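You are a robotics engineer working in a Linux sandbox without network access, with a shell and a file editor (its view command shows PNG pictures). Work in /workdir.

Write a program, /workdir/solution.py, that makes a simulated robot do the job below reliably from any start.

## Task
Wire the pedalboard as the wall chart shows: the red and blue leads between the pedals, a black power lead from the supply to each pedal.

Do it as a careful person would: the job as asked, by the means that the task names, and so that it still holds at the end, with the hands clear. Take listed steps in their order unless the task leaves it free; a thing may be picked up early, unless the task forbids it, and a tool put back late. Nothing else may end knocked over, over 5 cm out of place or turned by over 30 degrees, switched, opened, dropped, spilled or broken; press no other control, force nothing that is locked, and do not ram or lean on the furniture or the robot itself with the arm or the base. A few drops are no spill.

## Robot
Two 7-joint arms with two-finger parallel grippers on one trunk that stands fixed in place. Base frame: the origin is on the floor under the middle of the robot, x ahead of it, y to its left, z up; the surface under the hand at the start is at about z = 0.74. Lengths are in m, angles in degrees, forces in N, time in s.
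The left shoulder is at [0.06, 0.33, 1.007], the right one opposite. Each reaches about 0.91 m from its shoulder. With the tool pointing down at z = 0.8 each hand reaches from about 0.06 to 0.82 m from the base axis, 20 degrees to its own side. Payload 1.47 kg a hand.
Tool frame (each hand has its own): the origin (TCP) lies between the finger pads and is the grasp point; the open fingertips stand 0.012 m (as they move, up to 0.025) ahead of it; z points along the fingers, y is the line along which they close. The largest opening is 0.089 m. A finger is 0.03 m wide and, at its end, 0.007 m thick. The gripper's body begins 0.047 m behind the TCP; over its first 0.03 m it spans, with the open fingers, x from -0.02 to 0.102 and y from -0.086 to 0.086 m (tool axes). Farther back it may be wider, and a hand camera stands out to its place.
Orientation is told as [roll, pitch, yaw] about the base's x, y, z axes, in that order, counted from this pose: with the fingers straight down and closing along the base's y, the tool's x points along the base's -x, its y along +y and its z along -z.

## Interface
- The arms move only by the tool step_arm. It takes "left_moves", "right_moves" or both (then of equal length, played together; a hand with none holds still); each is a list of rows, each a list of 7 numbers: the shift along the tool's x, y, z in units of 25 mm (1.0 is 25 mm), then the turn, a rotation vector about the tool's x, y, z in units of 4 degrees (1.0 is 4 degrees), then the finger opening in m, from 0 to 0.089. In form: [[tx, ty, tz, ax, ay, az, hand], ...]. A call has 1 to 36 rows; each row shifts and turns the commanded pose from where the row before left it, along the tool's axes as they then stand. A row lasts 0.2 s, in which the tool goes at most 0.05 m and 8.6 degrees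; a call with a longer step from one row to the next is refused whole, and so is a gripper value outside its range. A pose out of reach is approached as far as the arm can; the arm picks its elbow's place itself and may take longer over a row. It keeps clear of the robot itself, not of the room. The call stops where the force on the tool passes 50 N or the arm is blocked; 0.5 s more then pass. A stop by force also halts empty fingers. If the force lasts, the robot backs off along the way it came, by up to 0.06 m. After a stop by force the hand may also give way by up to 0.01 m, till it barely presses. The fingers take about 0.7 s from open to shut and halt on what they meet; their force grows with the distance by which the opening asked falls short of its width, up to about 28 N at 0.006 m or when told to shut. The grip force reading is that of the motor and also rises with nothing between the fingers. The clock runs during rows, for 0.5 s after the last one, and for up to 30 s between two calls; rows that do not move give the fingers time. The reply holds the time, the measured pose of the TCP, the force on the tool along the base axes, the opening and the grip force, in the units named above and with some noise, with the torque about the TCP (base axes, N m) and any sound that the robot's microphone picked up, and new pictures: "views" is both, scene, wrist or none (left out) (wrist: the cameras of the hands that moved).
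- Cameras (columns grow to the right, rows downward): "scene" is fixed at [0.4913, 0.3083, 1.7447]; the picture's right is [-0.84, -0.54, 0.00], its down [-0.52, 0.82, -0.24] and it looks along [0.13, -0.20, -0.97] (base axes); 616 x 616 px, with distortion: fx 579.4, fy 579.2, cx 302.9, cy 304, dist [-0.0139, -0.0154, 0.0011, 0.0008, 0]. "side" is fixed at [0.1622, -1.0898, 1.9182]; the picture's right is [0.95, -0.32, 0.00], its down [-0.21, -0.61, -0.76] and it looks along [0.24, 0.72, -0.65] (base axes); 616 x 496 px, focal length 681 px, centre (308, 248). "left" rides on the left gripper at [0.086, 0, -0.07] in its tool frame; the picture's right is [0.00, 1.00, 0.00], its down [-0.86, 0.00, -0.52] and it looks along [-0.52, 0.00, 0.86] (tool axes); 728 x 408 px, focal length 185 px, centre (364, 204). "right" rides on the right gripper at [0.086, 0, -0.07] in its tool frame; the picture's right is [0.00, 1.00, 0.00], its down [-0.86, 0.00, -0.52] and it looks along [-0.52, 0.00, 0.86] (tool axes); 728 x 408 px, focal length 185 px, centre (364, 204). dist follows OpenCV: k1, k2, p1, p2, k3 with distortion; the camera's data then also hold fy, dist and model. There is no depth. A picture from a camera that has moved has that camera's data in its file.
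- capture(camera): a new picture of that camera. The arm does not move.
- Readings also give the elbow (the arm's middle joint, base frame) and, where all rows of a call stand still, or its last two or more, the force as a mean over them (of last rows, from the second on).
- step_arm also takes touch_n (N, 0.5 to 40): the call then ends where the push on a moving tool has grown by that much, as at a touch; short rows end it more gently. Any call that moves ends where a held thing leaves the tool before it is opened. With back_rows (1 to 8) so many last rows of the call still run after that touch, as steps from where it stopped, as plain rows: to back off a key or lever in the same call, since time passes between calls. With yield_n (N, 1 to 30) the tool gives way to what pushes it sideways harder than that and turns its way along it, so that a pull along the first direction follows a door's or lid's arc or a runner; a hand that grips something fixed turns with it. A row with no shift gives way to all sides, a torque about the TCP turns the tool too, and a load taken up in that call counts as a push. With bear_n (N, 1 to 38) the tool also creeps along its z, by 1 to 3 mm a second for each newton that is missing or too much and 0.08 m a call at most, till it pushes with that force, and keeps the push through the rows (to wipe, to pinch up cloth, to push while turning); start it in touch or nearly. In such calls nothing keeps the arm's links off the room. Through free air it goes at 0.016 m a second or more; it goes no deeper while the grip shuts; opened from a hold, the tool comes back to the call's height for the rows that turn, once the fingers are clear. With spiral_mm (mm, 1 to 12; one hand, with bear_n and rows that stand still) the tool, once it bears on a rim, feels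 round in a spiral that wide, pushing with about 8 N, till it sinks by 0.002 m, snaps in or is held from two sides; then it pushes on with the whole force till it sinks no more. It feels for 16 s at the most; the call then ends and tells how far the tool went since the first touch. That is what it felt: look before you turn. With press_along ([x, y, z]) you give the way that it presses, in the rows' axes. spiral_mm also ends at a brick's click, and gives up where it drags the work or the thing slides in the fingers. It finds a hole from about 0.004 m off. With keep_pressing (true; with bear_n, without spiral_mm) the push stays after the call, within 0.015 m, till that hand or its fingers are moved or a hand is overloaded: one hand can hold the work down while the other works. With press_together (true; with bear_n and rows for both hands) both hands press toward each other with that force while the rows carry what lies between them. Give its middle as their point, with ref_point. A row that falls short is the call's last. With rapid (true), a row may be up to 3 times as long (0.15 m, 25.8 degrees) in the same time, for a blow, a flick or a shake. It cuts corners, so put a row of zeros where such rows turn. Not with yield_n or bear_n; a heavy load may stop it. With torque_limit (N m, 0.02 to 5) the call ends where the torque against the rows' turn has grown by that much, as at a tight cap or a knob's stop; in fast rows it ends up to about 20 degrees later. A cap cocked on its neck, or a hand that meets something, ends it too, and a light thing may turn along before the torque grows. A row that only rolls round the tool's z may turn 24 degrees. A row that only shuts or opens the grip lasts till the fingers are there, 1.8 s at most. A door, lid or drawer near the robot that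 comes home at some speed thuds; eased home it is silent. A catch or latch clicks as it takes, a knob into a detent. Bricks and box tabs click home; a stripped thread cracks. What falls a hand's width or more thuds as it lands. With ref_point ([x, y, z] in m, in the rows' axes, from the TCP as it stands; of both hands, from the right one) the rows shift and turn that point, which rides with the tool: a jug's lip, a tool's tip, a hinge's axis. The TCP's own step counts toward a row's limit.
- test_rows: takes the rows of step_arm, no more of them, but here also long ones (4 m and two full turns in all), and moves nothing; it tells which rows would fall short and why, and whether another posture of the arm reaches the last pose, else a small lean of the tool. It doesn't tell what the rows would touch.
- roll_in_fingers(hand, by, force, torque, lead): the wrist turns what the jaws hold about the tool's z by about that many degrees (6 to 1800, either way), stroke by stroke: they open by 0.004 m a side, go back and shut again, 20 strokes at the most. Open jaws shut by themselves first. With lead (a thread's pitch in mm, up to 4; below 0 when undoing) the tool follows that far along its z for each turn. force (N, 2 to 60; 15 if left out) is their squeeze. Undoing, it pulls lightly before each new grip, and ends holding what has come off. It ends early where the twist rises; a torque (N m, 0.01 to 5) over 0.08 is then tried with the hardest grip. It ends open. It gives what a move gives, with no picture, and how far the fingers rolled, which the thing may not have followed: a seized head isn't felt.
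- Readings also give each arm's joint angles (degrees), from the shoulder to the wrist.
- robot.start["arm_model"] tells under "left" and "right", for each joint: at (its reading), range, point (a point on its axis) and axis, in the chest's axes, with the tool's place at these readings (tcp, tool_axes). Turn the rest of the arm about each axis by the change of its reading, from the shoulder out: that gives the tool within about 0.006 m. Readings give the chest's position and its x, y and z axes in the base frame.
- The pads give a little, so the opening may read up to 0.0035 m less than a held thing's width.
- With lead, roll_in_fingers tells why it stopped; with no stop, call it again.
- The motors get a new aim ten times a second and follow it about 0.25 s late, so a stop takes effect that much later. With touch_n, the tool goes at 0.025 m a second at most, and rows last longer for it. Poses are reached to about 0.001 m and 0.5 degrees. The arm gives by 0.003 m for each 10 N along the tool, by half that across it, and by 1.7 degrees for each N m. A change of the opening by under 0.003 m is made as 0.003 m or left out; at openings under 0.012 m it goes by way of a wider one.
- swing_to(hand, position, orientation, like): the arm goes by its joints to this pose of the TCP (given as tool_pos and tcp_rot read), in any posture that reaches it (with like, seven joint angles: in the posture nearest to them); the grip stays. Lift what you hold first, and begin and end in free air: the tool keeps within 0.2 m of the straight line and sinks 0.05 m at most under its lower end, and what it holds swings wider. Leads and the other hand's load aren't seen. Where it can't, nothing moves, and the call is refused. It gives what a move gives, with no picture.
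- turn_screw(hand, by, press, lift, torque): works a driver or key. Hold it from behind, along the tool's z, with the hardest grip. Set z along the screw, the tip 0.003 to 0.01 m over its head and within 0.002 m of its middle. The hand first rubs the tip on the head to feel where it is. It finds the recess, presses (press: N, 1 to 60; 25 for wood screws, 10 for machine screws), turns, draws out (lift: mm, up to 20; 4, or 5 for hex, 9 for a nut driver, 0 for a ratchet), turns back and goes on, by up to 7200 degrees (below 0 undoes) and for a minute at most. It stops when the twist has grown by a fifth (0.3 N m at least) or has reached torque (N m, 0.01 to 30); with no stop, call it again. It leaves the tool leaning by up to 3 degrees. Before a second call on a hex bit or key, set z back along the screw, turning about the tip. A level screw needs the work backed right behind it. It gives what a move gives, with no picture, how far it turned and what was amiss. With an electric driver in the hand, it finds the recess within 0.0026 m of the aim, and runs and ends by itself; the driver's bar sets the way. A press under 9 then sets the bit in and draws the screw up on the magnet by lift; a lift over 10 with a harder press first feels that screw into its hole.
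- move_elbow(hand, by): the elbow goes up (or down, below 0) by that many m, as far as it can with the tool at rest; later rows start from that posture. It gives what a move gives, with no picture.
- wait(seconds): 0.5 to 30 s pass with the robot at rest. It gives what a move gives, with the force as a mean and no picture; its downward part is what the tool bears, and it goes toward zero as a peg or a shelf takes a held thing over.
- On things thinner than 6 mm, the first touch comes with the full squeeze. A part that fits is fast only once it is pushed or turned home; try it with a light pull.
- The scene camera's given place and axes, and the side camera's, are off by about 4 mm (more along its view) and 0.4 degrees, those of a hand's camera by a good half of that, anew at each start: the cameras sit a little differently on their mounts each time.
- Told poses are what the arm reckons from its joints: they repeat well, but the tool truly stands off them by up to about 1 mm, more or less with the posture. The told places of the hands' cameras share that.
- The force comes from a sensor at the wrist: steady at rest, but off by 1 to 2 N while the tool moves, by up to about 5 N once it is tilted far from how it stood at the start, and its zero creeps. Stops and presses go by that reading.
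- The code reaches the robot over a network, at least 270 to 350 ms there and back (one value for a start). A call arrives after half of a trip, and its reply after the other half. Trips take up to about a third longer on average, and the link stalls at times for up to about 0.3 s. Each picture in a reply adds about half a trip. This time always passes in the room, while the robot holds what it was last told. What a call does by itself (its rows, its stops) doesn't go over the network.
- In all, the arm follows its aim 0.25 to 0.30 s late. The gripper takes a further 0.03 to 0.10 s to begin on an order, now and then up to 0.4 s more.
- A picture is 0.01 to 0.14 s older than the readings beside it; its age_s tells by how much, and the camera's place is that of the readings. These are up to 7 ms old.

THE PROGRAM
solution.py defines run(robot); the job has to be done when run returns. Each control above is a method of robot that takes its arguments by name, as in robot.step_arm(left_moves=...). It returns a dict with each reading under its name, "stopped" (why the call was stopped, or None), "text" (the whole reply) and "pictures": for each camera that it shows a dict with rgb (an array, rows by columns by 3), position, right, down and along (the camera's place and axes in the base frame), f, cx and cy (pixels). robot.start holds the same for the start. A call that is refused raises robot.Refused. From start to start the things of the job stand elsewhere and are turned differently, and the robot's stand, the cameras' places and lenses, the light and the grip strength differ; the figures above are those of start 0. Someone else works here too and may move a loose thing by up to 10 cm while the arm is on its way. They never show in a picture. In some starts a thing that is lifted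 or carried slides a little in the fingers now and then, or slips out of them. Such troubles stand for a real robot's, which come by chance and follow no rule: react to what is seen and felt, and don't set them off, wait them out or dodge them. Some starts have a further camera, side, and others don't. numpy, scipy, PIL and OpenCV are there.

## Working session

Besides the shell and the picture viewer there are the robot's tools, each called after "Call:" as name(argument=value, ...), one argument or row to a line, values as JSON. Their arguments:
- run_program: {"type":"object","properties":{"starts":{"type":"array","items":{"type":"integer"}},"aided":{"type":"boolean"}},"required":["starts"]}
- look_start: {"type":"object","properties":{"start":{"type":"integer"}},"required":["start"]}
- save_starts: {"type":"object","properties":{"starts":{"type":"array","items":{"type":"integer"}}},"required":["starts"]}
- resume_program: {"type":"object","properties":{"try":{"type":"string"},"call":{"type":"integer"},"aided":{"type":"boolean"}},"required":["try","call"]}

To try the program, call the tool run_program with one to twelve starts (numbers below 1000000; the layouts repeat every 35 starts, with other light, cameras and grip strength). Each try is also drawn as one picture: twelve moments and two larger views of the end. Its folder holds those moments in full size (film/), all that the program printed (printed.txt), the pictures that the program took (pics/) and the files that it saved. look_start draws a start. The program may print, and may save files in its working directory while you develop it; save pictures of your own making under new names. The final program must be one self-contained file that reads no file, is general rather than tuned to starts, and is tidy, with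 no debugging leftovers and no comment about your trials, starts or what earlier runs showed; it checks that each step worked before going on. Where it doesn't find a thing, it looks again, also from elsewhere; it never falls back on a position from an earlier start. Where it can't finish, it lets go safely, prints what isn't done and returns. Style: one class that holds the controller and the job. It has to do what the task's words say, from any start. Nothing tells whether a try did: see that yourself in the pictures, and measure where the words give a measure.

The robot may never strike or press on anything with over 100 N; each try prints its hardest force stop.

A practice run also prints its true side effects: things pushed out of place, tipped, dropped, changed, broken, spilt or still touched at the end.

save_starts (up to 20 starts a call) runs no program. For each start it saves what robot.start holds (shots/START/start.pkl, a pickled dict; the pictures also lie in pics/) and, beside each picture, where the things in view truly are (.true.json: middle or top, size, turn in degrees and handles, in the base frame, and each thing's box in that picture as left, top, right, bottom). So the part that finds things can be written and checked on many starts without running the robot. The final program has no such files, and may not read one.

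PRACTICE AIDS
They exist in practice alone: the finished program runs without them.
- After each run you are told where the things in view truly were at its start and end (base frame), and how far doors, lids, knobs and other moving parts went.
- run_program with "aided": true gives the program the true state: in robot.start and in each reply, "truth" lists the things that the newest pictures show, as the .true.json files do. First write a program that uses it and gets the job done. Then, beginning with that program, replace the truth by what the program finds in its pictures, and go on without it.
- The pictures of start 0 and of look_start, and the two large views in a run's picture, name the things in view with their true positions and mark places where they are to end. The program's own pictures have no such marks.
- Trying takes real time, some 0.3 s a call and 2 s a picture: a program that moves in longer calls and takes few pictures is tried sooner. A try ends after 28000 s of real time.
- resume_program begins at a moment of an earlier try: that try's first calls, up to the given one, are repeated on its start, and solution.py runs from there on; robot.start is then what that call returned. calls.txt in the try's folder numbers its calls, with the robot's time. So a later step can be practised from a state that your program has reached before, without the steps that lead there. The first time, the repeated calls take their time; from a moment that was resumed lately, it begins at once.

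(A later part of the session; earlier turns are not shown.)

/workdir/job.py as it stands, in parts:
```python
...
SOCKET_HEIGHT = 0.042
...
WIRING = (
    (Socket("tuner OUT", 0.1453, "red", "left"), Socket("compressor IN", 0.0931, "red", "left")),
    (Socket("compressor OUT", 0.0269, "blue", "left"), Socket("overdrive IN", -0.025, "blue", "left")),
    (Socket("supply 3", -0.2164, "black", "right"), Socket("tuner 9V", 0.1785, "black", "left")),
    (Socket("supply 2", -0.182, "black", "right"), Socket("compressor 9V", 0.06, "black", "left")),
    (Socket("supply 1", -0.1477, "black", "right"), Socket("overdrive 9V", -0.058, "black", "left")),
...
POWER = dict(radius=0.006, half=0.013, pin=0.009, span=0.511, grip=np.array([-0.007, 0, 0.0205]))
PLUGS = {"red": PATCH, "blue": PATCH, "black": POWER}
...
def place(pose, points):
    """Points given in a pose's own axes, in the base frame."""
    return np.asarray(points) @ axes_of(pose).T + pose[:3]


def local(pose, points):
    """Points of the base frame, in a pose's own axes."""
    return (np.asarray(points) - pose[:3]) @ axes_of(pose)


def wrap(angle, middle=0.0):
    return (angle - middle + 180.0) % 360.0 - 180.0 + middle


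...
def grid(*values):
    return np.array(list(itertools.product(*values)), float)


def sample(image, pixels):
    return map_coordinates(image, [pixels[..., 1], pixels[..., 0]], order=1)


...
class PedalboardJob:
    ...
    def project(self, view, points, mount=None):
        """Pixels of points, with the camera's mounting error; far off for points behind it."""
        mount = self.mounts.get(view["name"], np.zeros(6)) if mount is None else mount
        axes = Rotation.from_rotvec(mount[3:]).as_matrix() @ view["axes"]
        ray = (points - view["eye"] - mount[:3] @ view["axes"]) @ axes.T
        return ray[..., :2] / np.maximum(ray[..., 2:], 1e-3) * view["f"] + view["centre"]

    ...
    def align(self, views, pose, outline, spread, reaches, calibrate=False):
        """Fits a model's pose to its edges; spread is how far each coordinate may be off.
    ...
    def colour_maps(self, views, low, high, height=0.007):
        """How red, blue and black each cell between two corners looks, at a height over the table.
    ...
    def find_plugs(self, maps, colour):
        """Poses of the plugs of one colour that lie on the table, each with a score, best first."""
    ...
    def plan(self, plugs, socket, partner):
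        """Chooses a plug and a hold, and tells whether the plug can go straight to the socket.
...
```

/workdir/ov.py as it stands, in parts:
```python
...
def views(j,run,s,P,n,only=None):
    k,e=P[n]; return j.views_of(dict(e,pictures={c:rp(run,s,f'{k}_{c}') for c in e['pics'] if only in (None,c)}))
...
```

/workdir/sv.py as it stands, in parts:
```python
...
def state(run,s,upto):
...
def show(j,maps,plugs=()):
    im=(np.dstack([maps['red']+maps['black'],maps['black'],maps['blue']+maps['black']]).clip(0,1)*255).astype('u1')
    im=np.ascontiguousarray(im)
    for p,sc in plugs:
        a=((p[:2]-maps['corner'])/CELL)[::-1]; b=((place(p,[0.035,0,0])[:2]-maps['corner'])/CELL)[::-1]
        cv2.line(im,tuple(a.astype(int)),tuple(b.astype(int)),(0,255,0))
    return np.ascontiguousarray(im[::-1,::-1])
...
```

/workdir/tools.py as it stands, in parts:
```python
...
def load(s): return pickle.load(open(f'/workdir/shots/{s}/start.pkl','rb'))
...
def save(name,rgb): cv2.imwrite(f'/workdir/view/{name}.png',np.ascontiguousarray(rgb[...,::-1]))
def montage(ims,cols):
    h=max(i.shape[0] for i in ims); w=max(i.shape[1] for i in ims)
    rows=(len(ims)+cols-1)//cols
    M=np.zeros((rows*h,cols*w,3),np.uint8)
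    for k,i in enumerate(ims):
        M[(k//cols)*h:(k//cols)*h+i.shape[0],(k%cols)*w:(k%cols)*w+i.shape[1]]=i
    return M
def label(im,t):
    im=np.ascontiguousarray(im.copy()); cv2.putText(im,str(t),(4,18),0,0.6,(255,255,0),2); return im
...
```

```bash
cd /workdir && cat > t21.py <<'EOF'
from sv import *
import re,pickle,os
def six(t): return np.array([float(x) for x in t.split()])/[1e3,1e3,1e3,1,1,1]
def cases(runs):
  out=[]
  for run,s in runs:
    j,P=state(run,s,10**6); G={e['n']:e for e in L(run,s)}; S={x.name:x for p in WIRING for x in p}; names=[]; plan=None
    for l in open(f'runs/{run:03d}_start{s}/notes.txt'):
        w=l.split(); n=int(w[0])
        if w[2]=='socket': names.append(' '.join(w[3:]))
        if w[2] in('refit','sockets'): j.board=six(re.findall(r'\[(.*?)\]',l)[0])
        if w[2]=='plan': plan=six(re.findall(r'\[(.*?)\]',l)[0]); hand=w[-3]
        if w[2]=='fits':
            so=S[names[-1]]; T=[t for t in G[n].get('truth',[]) if 'plug' in t['name']]
            if not T: continue
            t=min(T,key=lambda t:math.dist(t['centre'],plan[:3]))
            V=[views(j,run,s,P,k,hand)[0] for k in (n-1,n) if k in P and hand in P[k][1]['pics'] and P[k][1][hand+'_tool_pos'][2]<0.86]
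            out.append(dict(tag=(run,s,n),V=V,plan=plan,t=t,so=so,board=j.board.copy(),mounts=dict(j.mounts),seated={S[x] for x in names if x!=names[-1]}))
  return out
MIX={"red":(1,-1,0),"blue":(-1,0,1),"black":(-1,0,0)}
def front(j,view,plug,colour):
    radius,half=PLUGS[colour]['radius'],PLUGS[colour]['half']
    image=np.log(view['rgb']+10)@np.float32(MIX[colour])
    along=np.arange(-0.036,0.0161,0.0005)
    across=radius*np.array([-0.8,-0.6,0.6,0.8])
    prof=sample(image,j.project(view,place(plug,grid(half+along,across,[0])))).reshape(len(along),-1).mean(1)
    kernel=np.r_[np.full(40,0.5/40),np.full(4,0.5/4),0,np.full(4,-1/4)]
    fall=np.correlate(prof,kernel)
    return along[44+fall.argmax()]
if __name__=='__main__':
  C=cases([(13,13),(13,70),(16,6),(16,70)]); j=J()
  for c in C:
    j.board,j.mounts,j.seated=c['board'],c['mounts'],c['seated']; col=c['so'].colour; plug=c['plan']; out=[]
    for V in (c['V'],c['V'][-1:]):
        maps=j.colour_maps(V,plug[:2]-0.09,plug[:2]+0.09)
        for seen,score in j.find_plugs(maps,col):
            ahead,left,_=local(plug,seen[:3])
            if score>0.25 and abs(ahead)<0.025 and abs(left)<0.012 and abs(wrap(seen[5]-plug[5]))<30: break
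        else: out.append('none'); continue
        d=1e3*(local(seen,c['t']['centre'])-[0.01*(col!='black'),0,0])
        f=[1e3*front(j,v,seen,col) for v in c['V']]
        out.append('sc %.2f ax %5.1f lat %4.1f -> %s'%(score,d[0],d[1],' '.join('%4.1f'%(d[0]-x) for x in f)))
    print(c['tag'],col[:3],c['t']['tilt'],' | '.join(out))
EOF
python t21.py
```

```text
(13, 13, 11) red 90 sc 0.83 ax   2.0 lat  1.9 -> -0.0  2.0 | sc 0.92 ax   2.4 lat -0.8 ->  0.9  0.9
(13, 13, 42) red 82 sc 0.87 ax  -0.6 lat  1.6 -> -0.6 -2.6 | sc 0.95 ax  -0.9 lat  0.1 -> -0.4 -2.4
(13, 13, 56) red 82 sc 0.90 ax   1.8 lat -0.5 -> -0.2  0.8 | sc 0.97 ax   2.7 lat -0.4 -> -0.3  1.2
(13, 13, 82) blu 90 sc 0.91 ax  -0.1 lat -0.7 -> -1.1  0.4 | sc 0.89 ax   1.3 lat -0.4 -> -1.2  0.3
(13, 13, 113) blu 82 sc 0.85 ax   1.9 lat  2.1 -> -0.6  1.4 | sc 0.88 ax   0.9 lat  1.0 -> -0.6  1.4
(13, 13, 140) bla 90 sc 0.74 ax   1.1 lat -0.5 -> -0.4  2.1 | sc 0.81 ax  -3.5 lat -0.6 -> -0.5 -1.0
(13, 13, 157) bla 90 sc 0.80 ax  -2.6 lat  1.0 -> -2.1 -2.1 | sc 0.83 ax  -2.5 lat -0.5 -> -1.5 -1.5
(13, 13, 174) bla 90 sc 0.67 ax  -1.5 lat -0.0 -> -0.5 -1.0 | sc 0.75 ax   0.0 lat -0.0 -> -0.5 -0.5
(13, 13, 191) bla 90 sc 0.79 ax  -0.6 lat -0.4 -> -1.1 -0.6 | sc 0.81 ax  -2.1 lat -0.1 -> -1.1 -0.6
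(13, 13, 208) bla 90 sc 0.77 ax  -7.1 lat -0.5 -> -1.6 -8.6 | sc 0.79 ax  -5.6 lat -0.6 -> -1.6 -8.6
(13, 13, 237) bla 90 sc 0.76 ax  -6.3 lat -0.6 -> -9.8 -8.3 | sc 0.79 ax  -7.7 lat -0.3 -> -9.7 -8.2
(13, 13, 266) bla 90 sc 0.72 ax  -1.0 lat  1.3 -> -1.0  1.5 | sc 0.70 ax   0.4 lat -0.3 -> -1.6 -0.6
(13, 70, 10) red 90 sc 0.94 ax   1.4 lat  1.6 -> -0.1 -0.1 | sc 0.95 ax   1.4 lat  1.6 -> -0.1 -0.1
(13, 70, 42) red 83 sc 0.91 ax   1.6 lat  0.6 -> -0.9 -0.4 | sc 0.94 ax   1.4 lat  1.8 -> -1.6 -0.1
(13, 70, 70) blu 90 sc 0.82 ax  -0.0 lat -1.3 -> -1.5 -0.0 | sc 0.82 ax   1.6 lat -0.1 -> -1.4  0.6
(13, 70, 100) blu 82 sc 0.87 ax  -0.6 lat -0.4 -> -1.6 -0.1 | sc 0.88 ax  -0.6 lat  0.6 -> -1.6 -0.1
(16, 6, 12) red 90 sc 0.90 ax   0.9 lat -2.9 ->  1.4 -2.1 | sc 0.94 ax  -0.6 lat -3.0 ->  1.4 -2.1
(16, 6, 43) red 83 sc 0.84 ax  -1.0 lat  1.9 -> -1.5 -1.0 | sc 0.90 ax   0.4 lat  2.3 -> -1.6 -1.1
(16, 6, 58) red 84 sc 0.84 ax  -1.2 lat -2.8 ->  2.3 -1.7 | sc 0.98 ax   0.0 lat -2.9 ->  2.5 -1.5
(16, 6, 80) red 83 sc 0.77 ax   0.8 lat -2.4 -> -0.2 -2.7 | sc 0.98 ax  -1.1 lat -3.3 ->  0.4 -2.6
(16, 6, 102) red 82 sc 0.80 ax  -0.1 lat -1.9 -> -1.1 -3.6 | sc 0.98 ax  -2.0 lat -2.9 -> -1.0 -3.5
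(16, 6, 124) red 82 sc 0.74 ax   0.9 lat -2.1 -> -1.1 -2.1 | sc 0.97 ax   0.4 lat -3.5 -> -0.6 -2.1
(16, 6, 155) blu 90 sc 0.82 ax  -0.5 lat -0.2 -> -3.0 -0.5 | sc 0.94 ax   1.0 lat -1.7 -> -3.0 -1.0
(16, 6, 182) blu 82 sc 0.95 ax   1.5 lat  0.3 ->  1.5 -1.5 | sc 0.95 ax   0.0 lat  0.5 ->  1.5 -1.5
(16, 6, 197) blu 80 sc 0.77 ax   1.5 lat -2.0 ->  0.0 -1.0 | sc 0.89 ax   1.4 lat -2.9 ->  0.4 -0.1
(16, 6, 228) bla 90 sc 0.68 ax  -3.0 lat -2.0 -> -3.0 -0.0 | sc 0.71 ax  -7.5 lat -0.5 -> -2.5 -12.0
(16, 6, 246) bla 90 sc 0.63 ax  -7.2 lat  1.5 -> -2.7 -16.2 | sc 0.84 ax  -7.0 lat -0.8 -> -2.5  0.0
(16, 6, 309) bla 90 sc 0.67 ax  -0.1 lat -1.4 -> -1.1  0.4 | sc 0.69 ax  -7.4 lat  0.9 -> -1.4 -9.9
(16, 6, 327) bla 90 sc 0.60 ax  -6.5 lat  2.7 -> -2.0 -16.5 | sc 0.87 ax  -3.4 lat -0.7 -> -2.4 -2.4
(16, 6, 376) bla 90 sc 0.68 ax  -7.0 lat -1.0 -> -11.0 -11.0 | sc 0.74 ax  -7.0 lat  0.5 -> -10.0 -10.5
(16, 6, 394) bla 90 sc 0.63 ax  -1.1 lat  3.2 -> -2.1 -0.1 | sc 0.77 ax  -0.2 lat  0.4 -> -2.2  0.3
(16, 70, 12) red 90 sc 0.95 ax   1.6 lat  0.8 ->  0.1 -0.4 | sc 0.97 ax   1.6 lat  0.8 ->  0.1 -0.4
(16, 70, 35) red 83 sc 0.88 ax  -0.0 lat  0.5 -> -1.0 -0.0 | sc 0.99 ax   1.1 lat  0.6 -> -0.9  0.1
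(16, 70, 61) blu 90 sc 0.83 ax  -0.0 lat -1.1 -> -1.5  0.5 | sc 0.79 ax   1.5 lat -1.1 -> -1.5  0.5
(16, 70, 94) blu 82 sc 0.92 ax  -0.6 lat -0.2 -> -2.1 -0.1 | sc 0.98 ax   0.7 lat -1.0 -> -1.8 -0.3
(16, 70, 116) bla 90 sc 0.65 ax  -6.4 lat  1.0 -> -1.4 -11.4 | sc 0.78 ax  -0.1 lat  1.9 -> -1.1 -2.1
(16, 70, 138) bla 90 sc 0.79 ax  -0.5 lat -0.4 -> -1.5 -0.0 | sc 0.82 ax   1.0 lat -0.3 -> -1.5  1.5
(16, 70, 155) bla 90 sc 0.63 ax  -5.1 lat  1.0 -> -0.6 -9.6 | sc 0.72 ax   1.2 lat  1.4 -> -7.8  0.7
(16, 70, 251) bla 90 sc 0.73 ax   1.0 lat  1.0 -> -1.0 -6.0 | sc 0.95 ax   1.1 lat  0.9 -> -1.4 -4.4
(16, 70, 259) bla 90 sc 0.75 ax   0.1 lat  0.6 -> -1.4 -5.9 | sc 0.96 ax   0.1 lat  0.6 -> -1.4 -13.9
(16, 70, 267) bla 90 sc 0.74 ax   0.3 lat  0.7 -> -1.2 -5.7 | sc 0.96 ax   0.4 lat  0.7 -> -1.1 -13.6
(16, 70, 275) bla 90 sc 0.72 ax   1.5 lat  1.2 -> -1.0 -6.5 | sc 0.91 ax   1.7 lat  1.1 -> -1.3 -5.3
(16, 70, 283) bla 90 sc 0.74 ax   0.0 lat  0.5 -> -2.0 -14.0 | sc 0.94 ax   0.0 lat  0.5 -> -2.0 -14.0
(16, 70, 291) bla 90 sc 0.76 ax   0.2 lat  0.6 -> -1.3 -5.3 | sc 0.94 ax   0.2 lat  0.6 -> -1.8 -13.8
```

```bash
cd /workdir && cat > t22.py <<'EOF'
from t21 import *
C=[c for c in cases([(13,13),(13,70),(16,6),(16,70)]) if c['so'].colour=='black']; pickle.dump(C,open('black.pkl','wb')); j=J(); ims=[]
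for c in C:
    if c['tag'][2] in (208,237,376,155,246,327,251,116):
        j.mounts=c['mounts']; p=np.r_[c['t']['centre'],c['plan'][3:]]
        for v in c['V']:
            a,b=np.arange(-0.035,0.035,0.00025),np.arange(-0.014,0.014,0.00025)
            px=j.project(v,place(p,grid(a,b,[0]))).reshape(len(a),len(b),2).transpose(1,0,2)
            im=cv2.remap(v['rgb'],px[...,0].astype('f4'),px[...,1].astype('f4'),cv2.INTER_CUBIC)
            im=np.log(im[...,0].clip(0)+10); im=((im-im.min())/(im.max()-im.min())*255).astype('u1')
            ims.append(label(np.dstack([im]*3),c['tag'][2]))
save('a',montage(ims,4))
EOF
python t22.py
```

```text
(no output)
```

View /workdir/view/a.png

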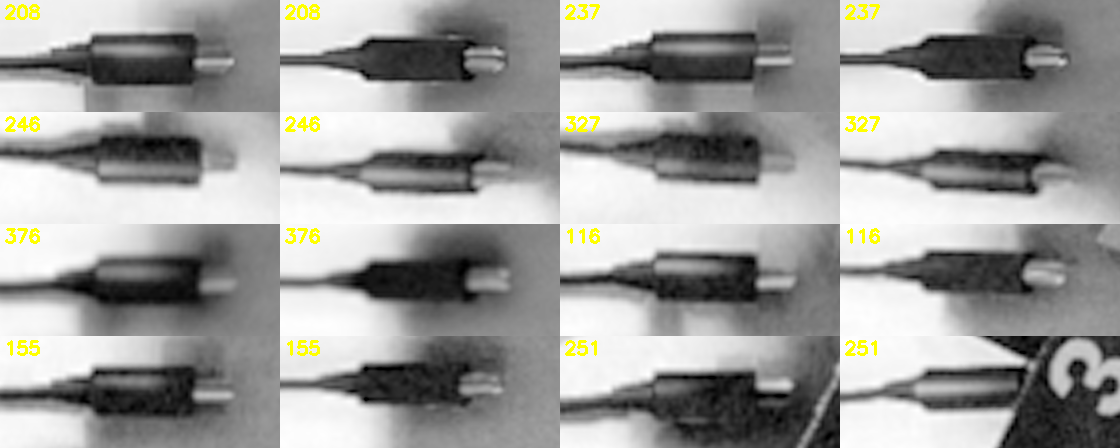

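```bash
cd /workdir && cat > t23.py <<'EOF'
from t21 import *
C=pickle.load(open('black.pkl','rb')); j=J()
def front(j,view,plug):
    along=np.arange(-0.016,0.0161,0.0005)
    probes=place(plug,grid(POWER['half']+along,np.linspace(-0.0045,0.0045,7),[0]))
    light=np.log(sample(view['rgb'][...,0],j.project(view,probes))+10).reshape(len(along),-1).mean(1)
    rise=np.correlate(light,[-1]*4+[0]+[1]*4)/4
    return along[4+rise.argmax()],rise.max()
for c in C:
    j.board,j.mounts,j.seated=c['board'],c['mounts'],c['seated']; plug=c['plan']
    maps=j.colour_maps(c['V'],plug[:2]-0.09,plug[:2]+0.09)
    for seen,score in j.find_plugs(maps,'black'):
        ahead,left,_=local(plug,seen[:3])
        if score>0.25 and abs(ahead)<0.025 and abs(left)<0.012 and abs(wrap(seen[5]-plug[5]))<30: break
    d=1e3*local(seen,c['t']['centre'])
    print(c['tag'],d[:2].round(1),['%.1f (%.2f)'%(d[0]-1e3*x,r) for x,r in (front(j,v,seen) for v in c['V'])])
EOF
python t23.py
```

```text
(13, 13, 140) [ 1.1 -0.5] ['-0.4 (1.23)', '2.1 (0.66)']
(13, 13, 157) [-2.6  1. ] ['-1.6 (0.61)', '0.9 (0.45)']
(13, 13, 174) [-1.5 -0. ] ['-0.5 (1.18)', '1.0 (0.65)']
(13, 13, 191) [-0.6 -0.4] ['-0.6 (0.71)', '1.4 (0.58)']
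(13, 13, 208) [-7.1 -0.5] ['-0.6 (0.70)', '1.4 (0.58)']
(13, 13, 237) [-6.3 -0.6] ['-0.8 (0.52)', '0.7 (0.57)']
(13, 13, 266) [-1.   1.3] ['-0.5 (0.58)', '1.5 (0.51)']
(16, 6, 228) [-3. -2.] ['-2.0 (0.58)', '1.0 (0.54)']
(16, 6, 246) [-7.2  1.5] ['-2.2 (0.85)', '-0.7 (0.34)']
(16, 6, 309) [-0.1 -1.4] ['-0.6 (0.62)', '0.9 (0.52)']
(16, 6, 327) [-6.5  2.7] ['-1.5 (0.81)', '-1.0 (0.25)']
(16, 6, 376) [-7. -1.] ['-2.0 (0.55)', '1.0 (0.49)']
(16, 6, 394) [-1.1  3.2] ['-1.6 (0.64)', '-0.1 (0.31)']
(16, 70, 116) [-6.4  1. ] ['-0.9 (0.90)', '1.6 (0.50)']
(16, 70, 138) [-0.5 -0.4] ['-1.0 (0.64)', '1.5 (0.61)']
(16, 70, 155) [-5.1  1. ] ['-0.6 (0.59)', '2.9 (0.39)']
(16, 70, 251) [1. 1.] ['-1.0 (0.62)', '-5.0 (1.18)']
(16, 70, 259) [0.1 0.6] ['-1.4 (0.70)', '-5.4 (1.13)']
(16, 70, 267) [0.3 0.7] ['-1.2 (0.50)', '-5.2 (1.21)']
(16, 70, 275) [1.5 1.2] ['-1.0 (0.61)', '-5.5 (1.01)']
(16, 70, 283) [0.  0.5] ['-1.5 (0.69)', '-4.5 (0.68)']
(16, 70, 291) [0.2 0.6] ['-1.3 (0.50)', '-4.3 (1.12)']
```

```bash
cd /workdir && cat > t24.py <<'EOF'
from sv import *
import re
def six(t): return np.array([float(x) for x in t.split()])/[1e3,1e3,1e3,1,1,1]
for run,s in eval(sys.argv[1]):
    j,P=state(run,s,10**6); print(s,'calib',j.fit_quality,(j.board*[1e3,1e3,1e3,1,1,1]).round(1)[[0,1,5]])
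    for l in open(f'runs/{run:03d}_start{s}/notes.txt'):
        w=l.split(); n=int(w[0])
        if w[2]=='refit': j.board=six(re.findall(r'\[(.*?)\]',l)[0])
        if w[2]=='sockets' or 'board was not' in l:
            V=views(j,run,s,P,n-1)+views(j,run,s,P,n)
            pose,agree,share=j.align(V,j.board,j.board_outline,(0.05,0.05,0,0,0,10),(0.008,0.005,0.004,0.003,0.002,0.002))
            per=[]
            for v in V:
                p,a,sh=j.align([v],j.board,j.board_outline,(0.05,0.05,0,0,0,10),(0.008,0.005,0.004,0.003,0.002,0.002)); per.append('%s %.1f %.1f %d/%.2f'%(v['name'][0],*(1e3*(p-j.board)[:2]),a,sh))
            print(n,w[2],((pose-j.board)*[1e3,1e3,1e3,1,1,1]).round(1)[[0,1,5]],agree,'%.2f'%share,' | '.join(per))
            if n>int(sys.argv[2]): break
EOF
python t24.py "[(16,70),(16,6)]" 170
```

```text
70 calib (431, 0.5731382978723404) [723.3  90.3   2.9]
9 sockets [1.8 0.5 0.4] 95 0.33 r 3.3 0.5 69/0.52 | l 2.9 0.2 42/0.34 | r 0.3 1.4 21/0.58 | l 0.0 0.0 0/0.00
32 sockets [ 2.6 -0.3 -0.3] 113 0.48 r 2.4 -0.3 54/0.50 | l 3.1 -0.2 63/0.50 | r 0.0 0.0 0/0.00 | l 0.0 0.0 0/0.00
58 sockets [ 1.3 -0.1  0.4] 116 0.32 r 2.2 -0.1 48/0.38 | l 2.6 -0.7 42/0.33 | r -0.6 -0.9 26/0.45 | l -0.0 0.7 38/0.57
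91 sockets [ 2.8 -0.6 -0.1] 97 0.35 r 2.6 -0.3 65/0.50 | l 3.1 -0.5 43/0.35 | r 0.1 0.2 15/0.48 | l 0.0 0.0 0/0.00
113 sockets [ 2.7 -0.5  0.1] 91 0.39 r 2.3 -0.1 51/0.48 | l 2.3 -0.5 55/0.43 | r 0.0 0.0 0/0.00 | l 0.0 0.0 0/0.00
131 SETBACK [1.5 0.8 0.7] 102 0.27 r 2.3 0.9 45/0.36 | l 3.4 0.7 41/0.33 | r 0.8 4.4 14/0.25 | l -0.2 1.5 42/0.64
135 sockets [3.5 0.5 0.1] 109 0.39 r 3.5 0.6 65/0.49 | l 3.4 0.5 47/0.38 | r 0.1 0.0 17/0.59 | l 0.0 0.0 0/0.00
152 sockets [ 2.6  0.2 -0.4] 103 0.45 r 2.4 0.5 55/0.52 | l 3.0 -0.1 60/0.48 | r 0.0 0.0 0/0.00 | l 0.0 0.0 0/0.00
172 SETBACK [3.1 0.3 1. ] 94 0.26 r 4.3 -0.3 53/0.41 | l 5.0 0.1 54/0.43 | r 1.6 3.3 9/0.16 | l 1.1 -0.1 27/0.47
6 calib (376, 0.4915032679738562) [741.3 147.6  -3.1]
9 sockets [ 3.2 -0.2  0.1] 102 0.38 r 2.9 -1.5 63/0.53 | l 3.6 -0.3 69/0.51 | r 0.0 0.0 0/0.00 | l -3.7 18.7 28/0.74
40 sockets [ 3.8 -0.  -0.5] 104 0.46 r 2.8 -0.1 38/0.41 | l 4.2 -0.1 65/0.49 | r 0.0 0.0 0/0.00 | l 0.0 0.0 0/0.00
55 sockets [2.5 0.3 0. ] 124 0.34 r 2.9 -1.1 48/0.42 | l 3.5 -0.1 73/0.52 | r -2.7 -1.1 22/0.65 | l 1.0 1.3 48/0.54
77 sockets [ 1.9 -0.6  0.1] 110 0.40 r 1.7 -1.3 49/0.41 | l 2.0 -0.6 68/0.50 | r 0.0 0.0 0/0.00 | l -4.9 18.2 30/0.70
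99 sockets [ 1.7 -0.6 -0.2] 119 0.51 r 0.9 -0.6 44/0.45 | l 1.8 -0.5 88/0.63 | r 0.0 0.0 0/0.00 | l 0.0 0.0 0/0.00
121 sockets [ 1.  -0.5  0.4] 124 0.35 r 1.7 -1.2 43/0.36 | l 2.1 -0.9 70/0.50 | r -4.1 8.0 23/0.77 | l -0.7 0.3 43/0.50
152 sockets [ 3.1 -0.8 -0.2] 106 0.38 r 2.9 -0.8 52/0.44 | l 3.6 -0.9 61/0.45 | r 0.0 0.0 0/0.00 | l -3.8 17.7 29/0.74
179 sockets [ 1.9 -0.2 -0. ] 117 0.50 r 1.6 -0.3 43/0.45 | l 1.8 -0.0 80/0.58 | r 0.0 0.0 0/0.00 | l 0.0 0.0 0/0.00
```

```bash
cd /workdir && cat > t25.py <<'EOF'
from sv import *
import re
def six(t): return np.array([float(x) for x in t.split()])/[1e3,1e3,1e3,1,1,1]
ims=[]
for run,s,n in eval(sys.argv[1]):
    j,P=state(run,s,10**6)
    l=[l for l in open(f'runs/{run:03d}_start{s}/notes.txt') if l.split()[2]=='sockets' and int(l.split()[0])==n][0]; print(l.strip())
    j.board=six(re.findall(r'\[(.*?)\]',l)[0]); V=views(j,run,s,P,n-1)
    maps=j.colour_maps(V,j.board[:2]-[0.17,0.27],j.board[:2]+[-0.02,0.25],SOCKET_HEIGHT)
    ims.append(cv2.resize(show(j,maps),None,fx=1.5,fy=1.5))
    v=[v for v in V if v['name']=='left'][0]; ims.append(cv2.resize(gam(v['rgb'][50:150,220:566].astype('u1')),None,fx=1.5,fy=1.5))
save('a',montage(ims,2))
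EOF
python t25.py "[(16,70,256),(16,70,152),(16,6,409),(16,6,345)]"
```

```text
256 t=594 sockets [749.2 93.4 740.0 0.0 0.0 9.1] 3/0.79 4/0.68 3/0.91 4/0.94 3/0.71 -2/0.07 3/-0.11 3/-0.36
152 t=366 sockets [727.5 90.5 740.0 0.0 0.0 2.8] 6/0.86 5/0.63 4/0.94 4/0.91 3/0.70 -2/0.25
409 t=992 sockets [782.2 145.5 740.0 0.0 0.0 -8.1] 3/0.65 3/0.81 4/0.89 5/0.95 2/0.52 -1/0.51 -0/0.23 6/0.69 -0/0.22 5/0.65
345 t=842 sockets [771.3 147.5 740.0 0.0 0.0 -6.6] 4/0.73 5/0.52 4/0.87 3/0.94 3/0.51 1/0.17 3/0.49 3/0.56
```

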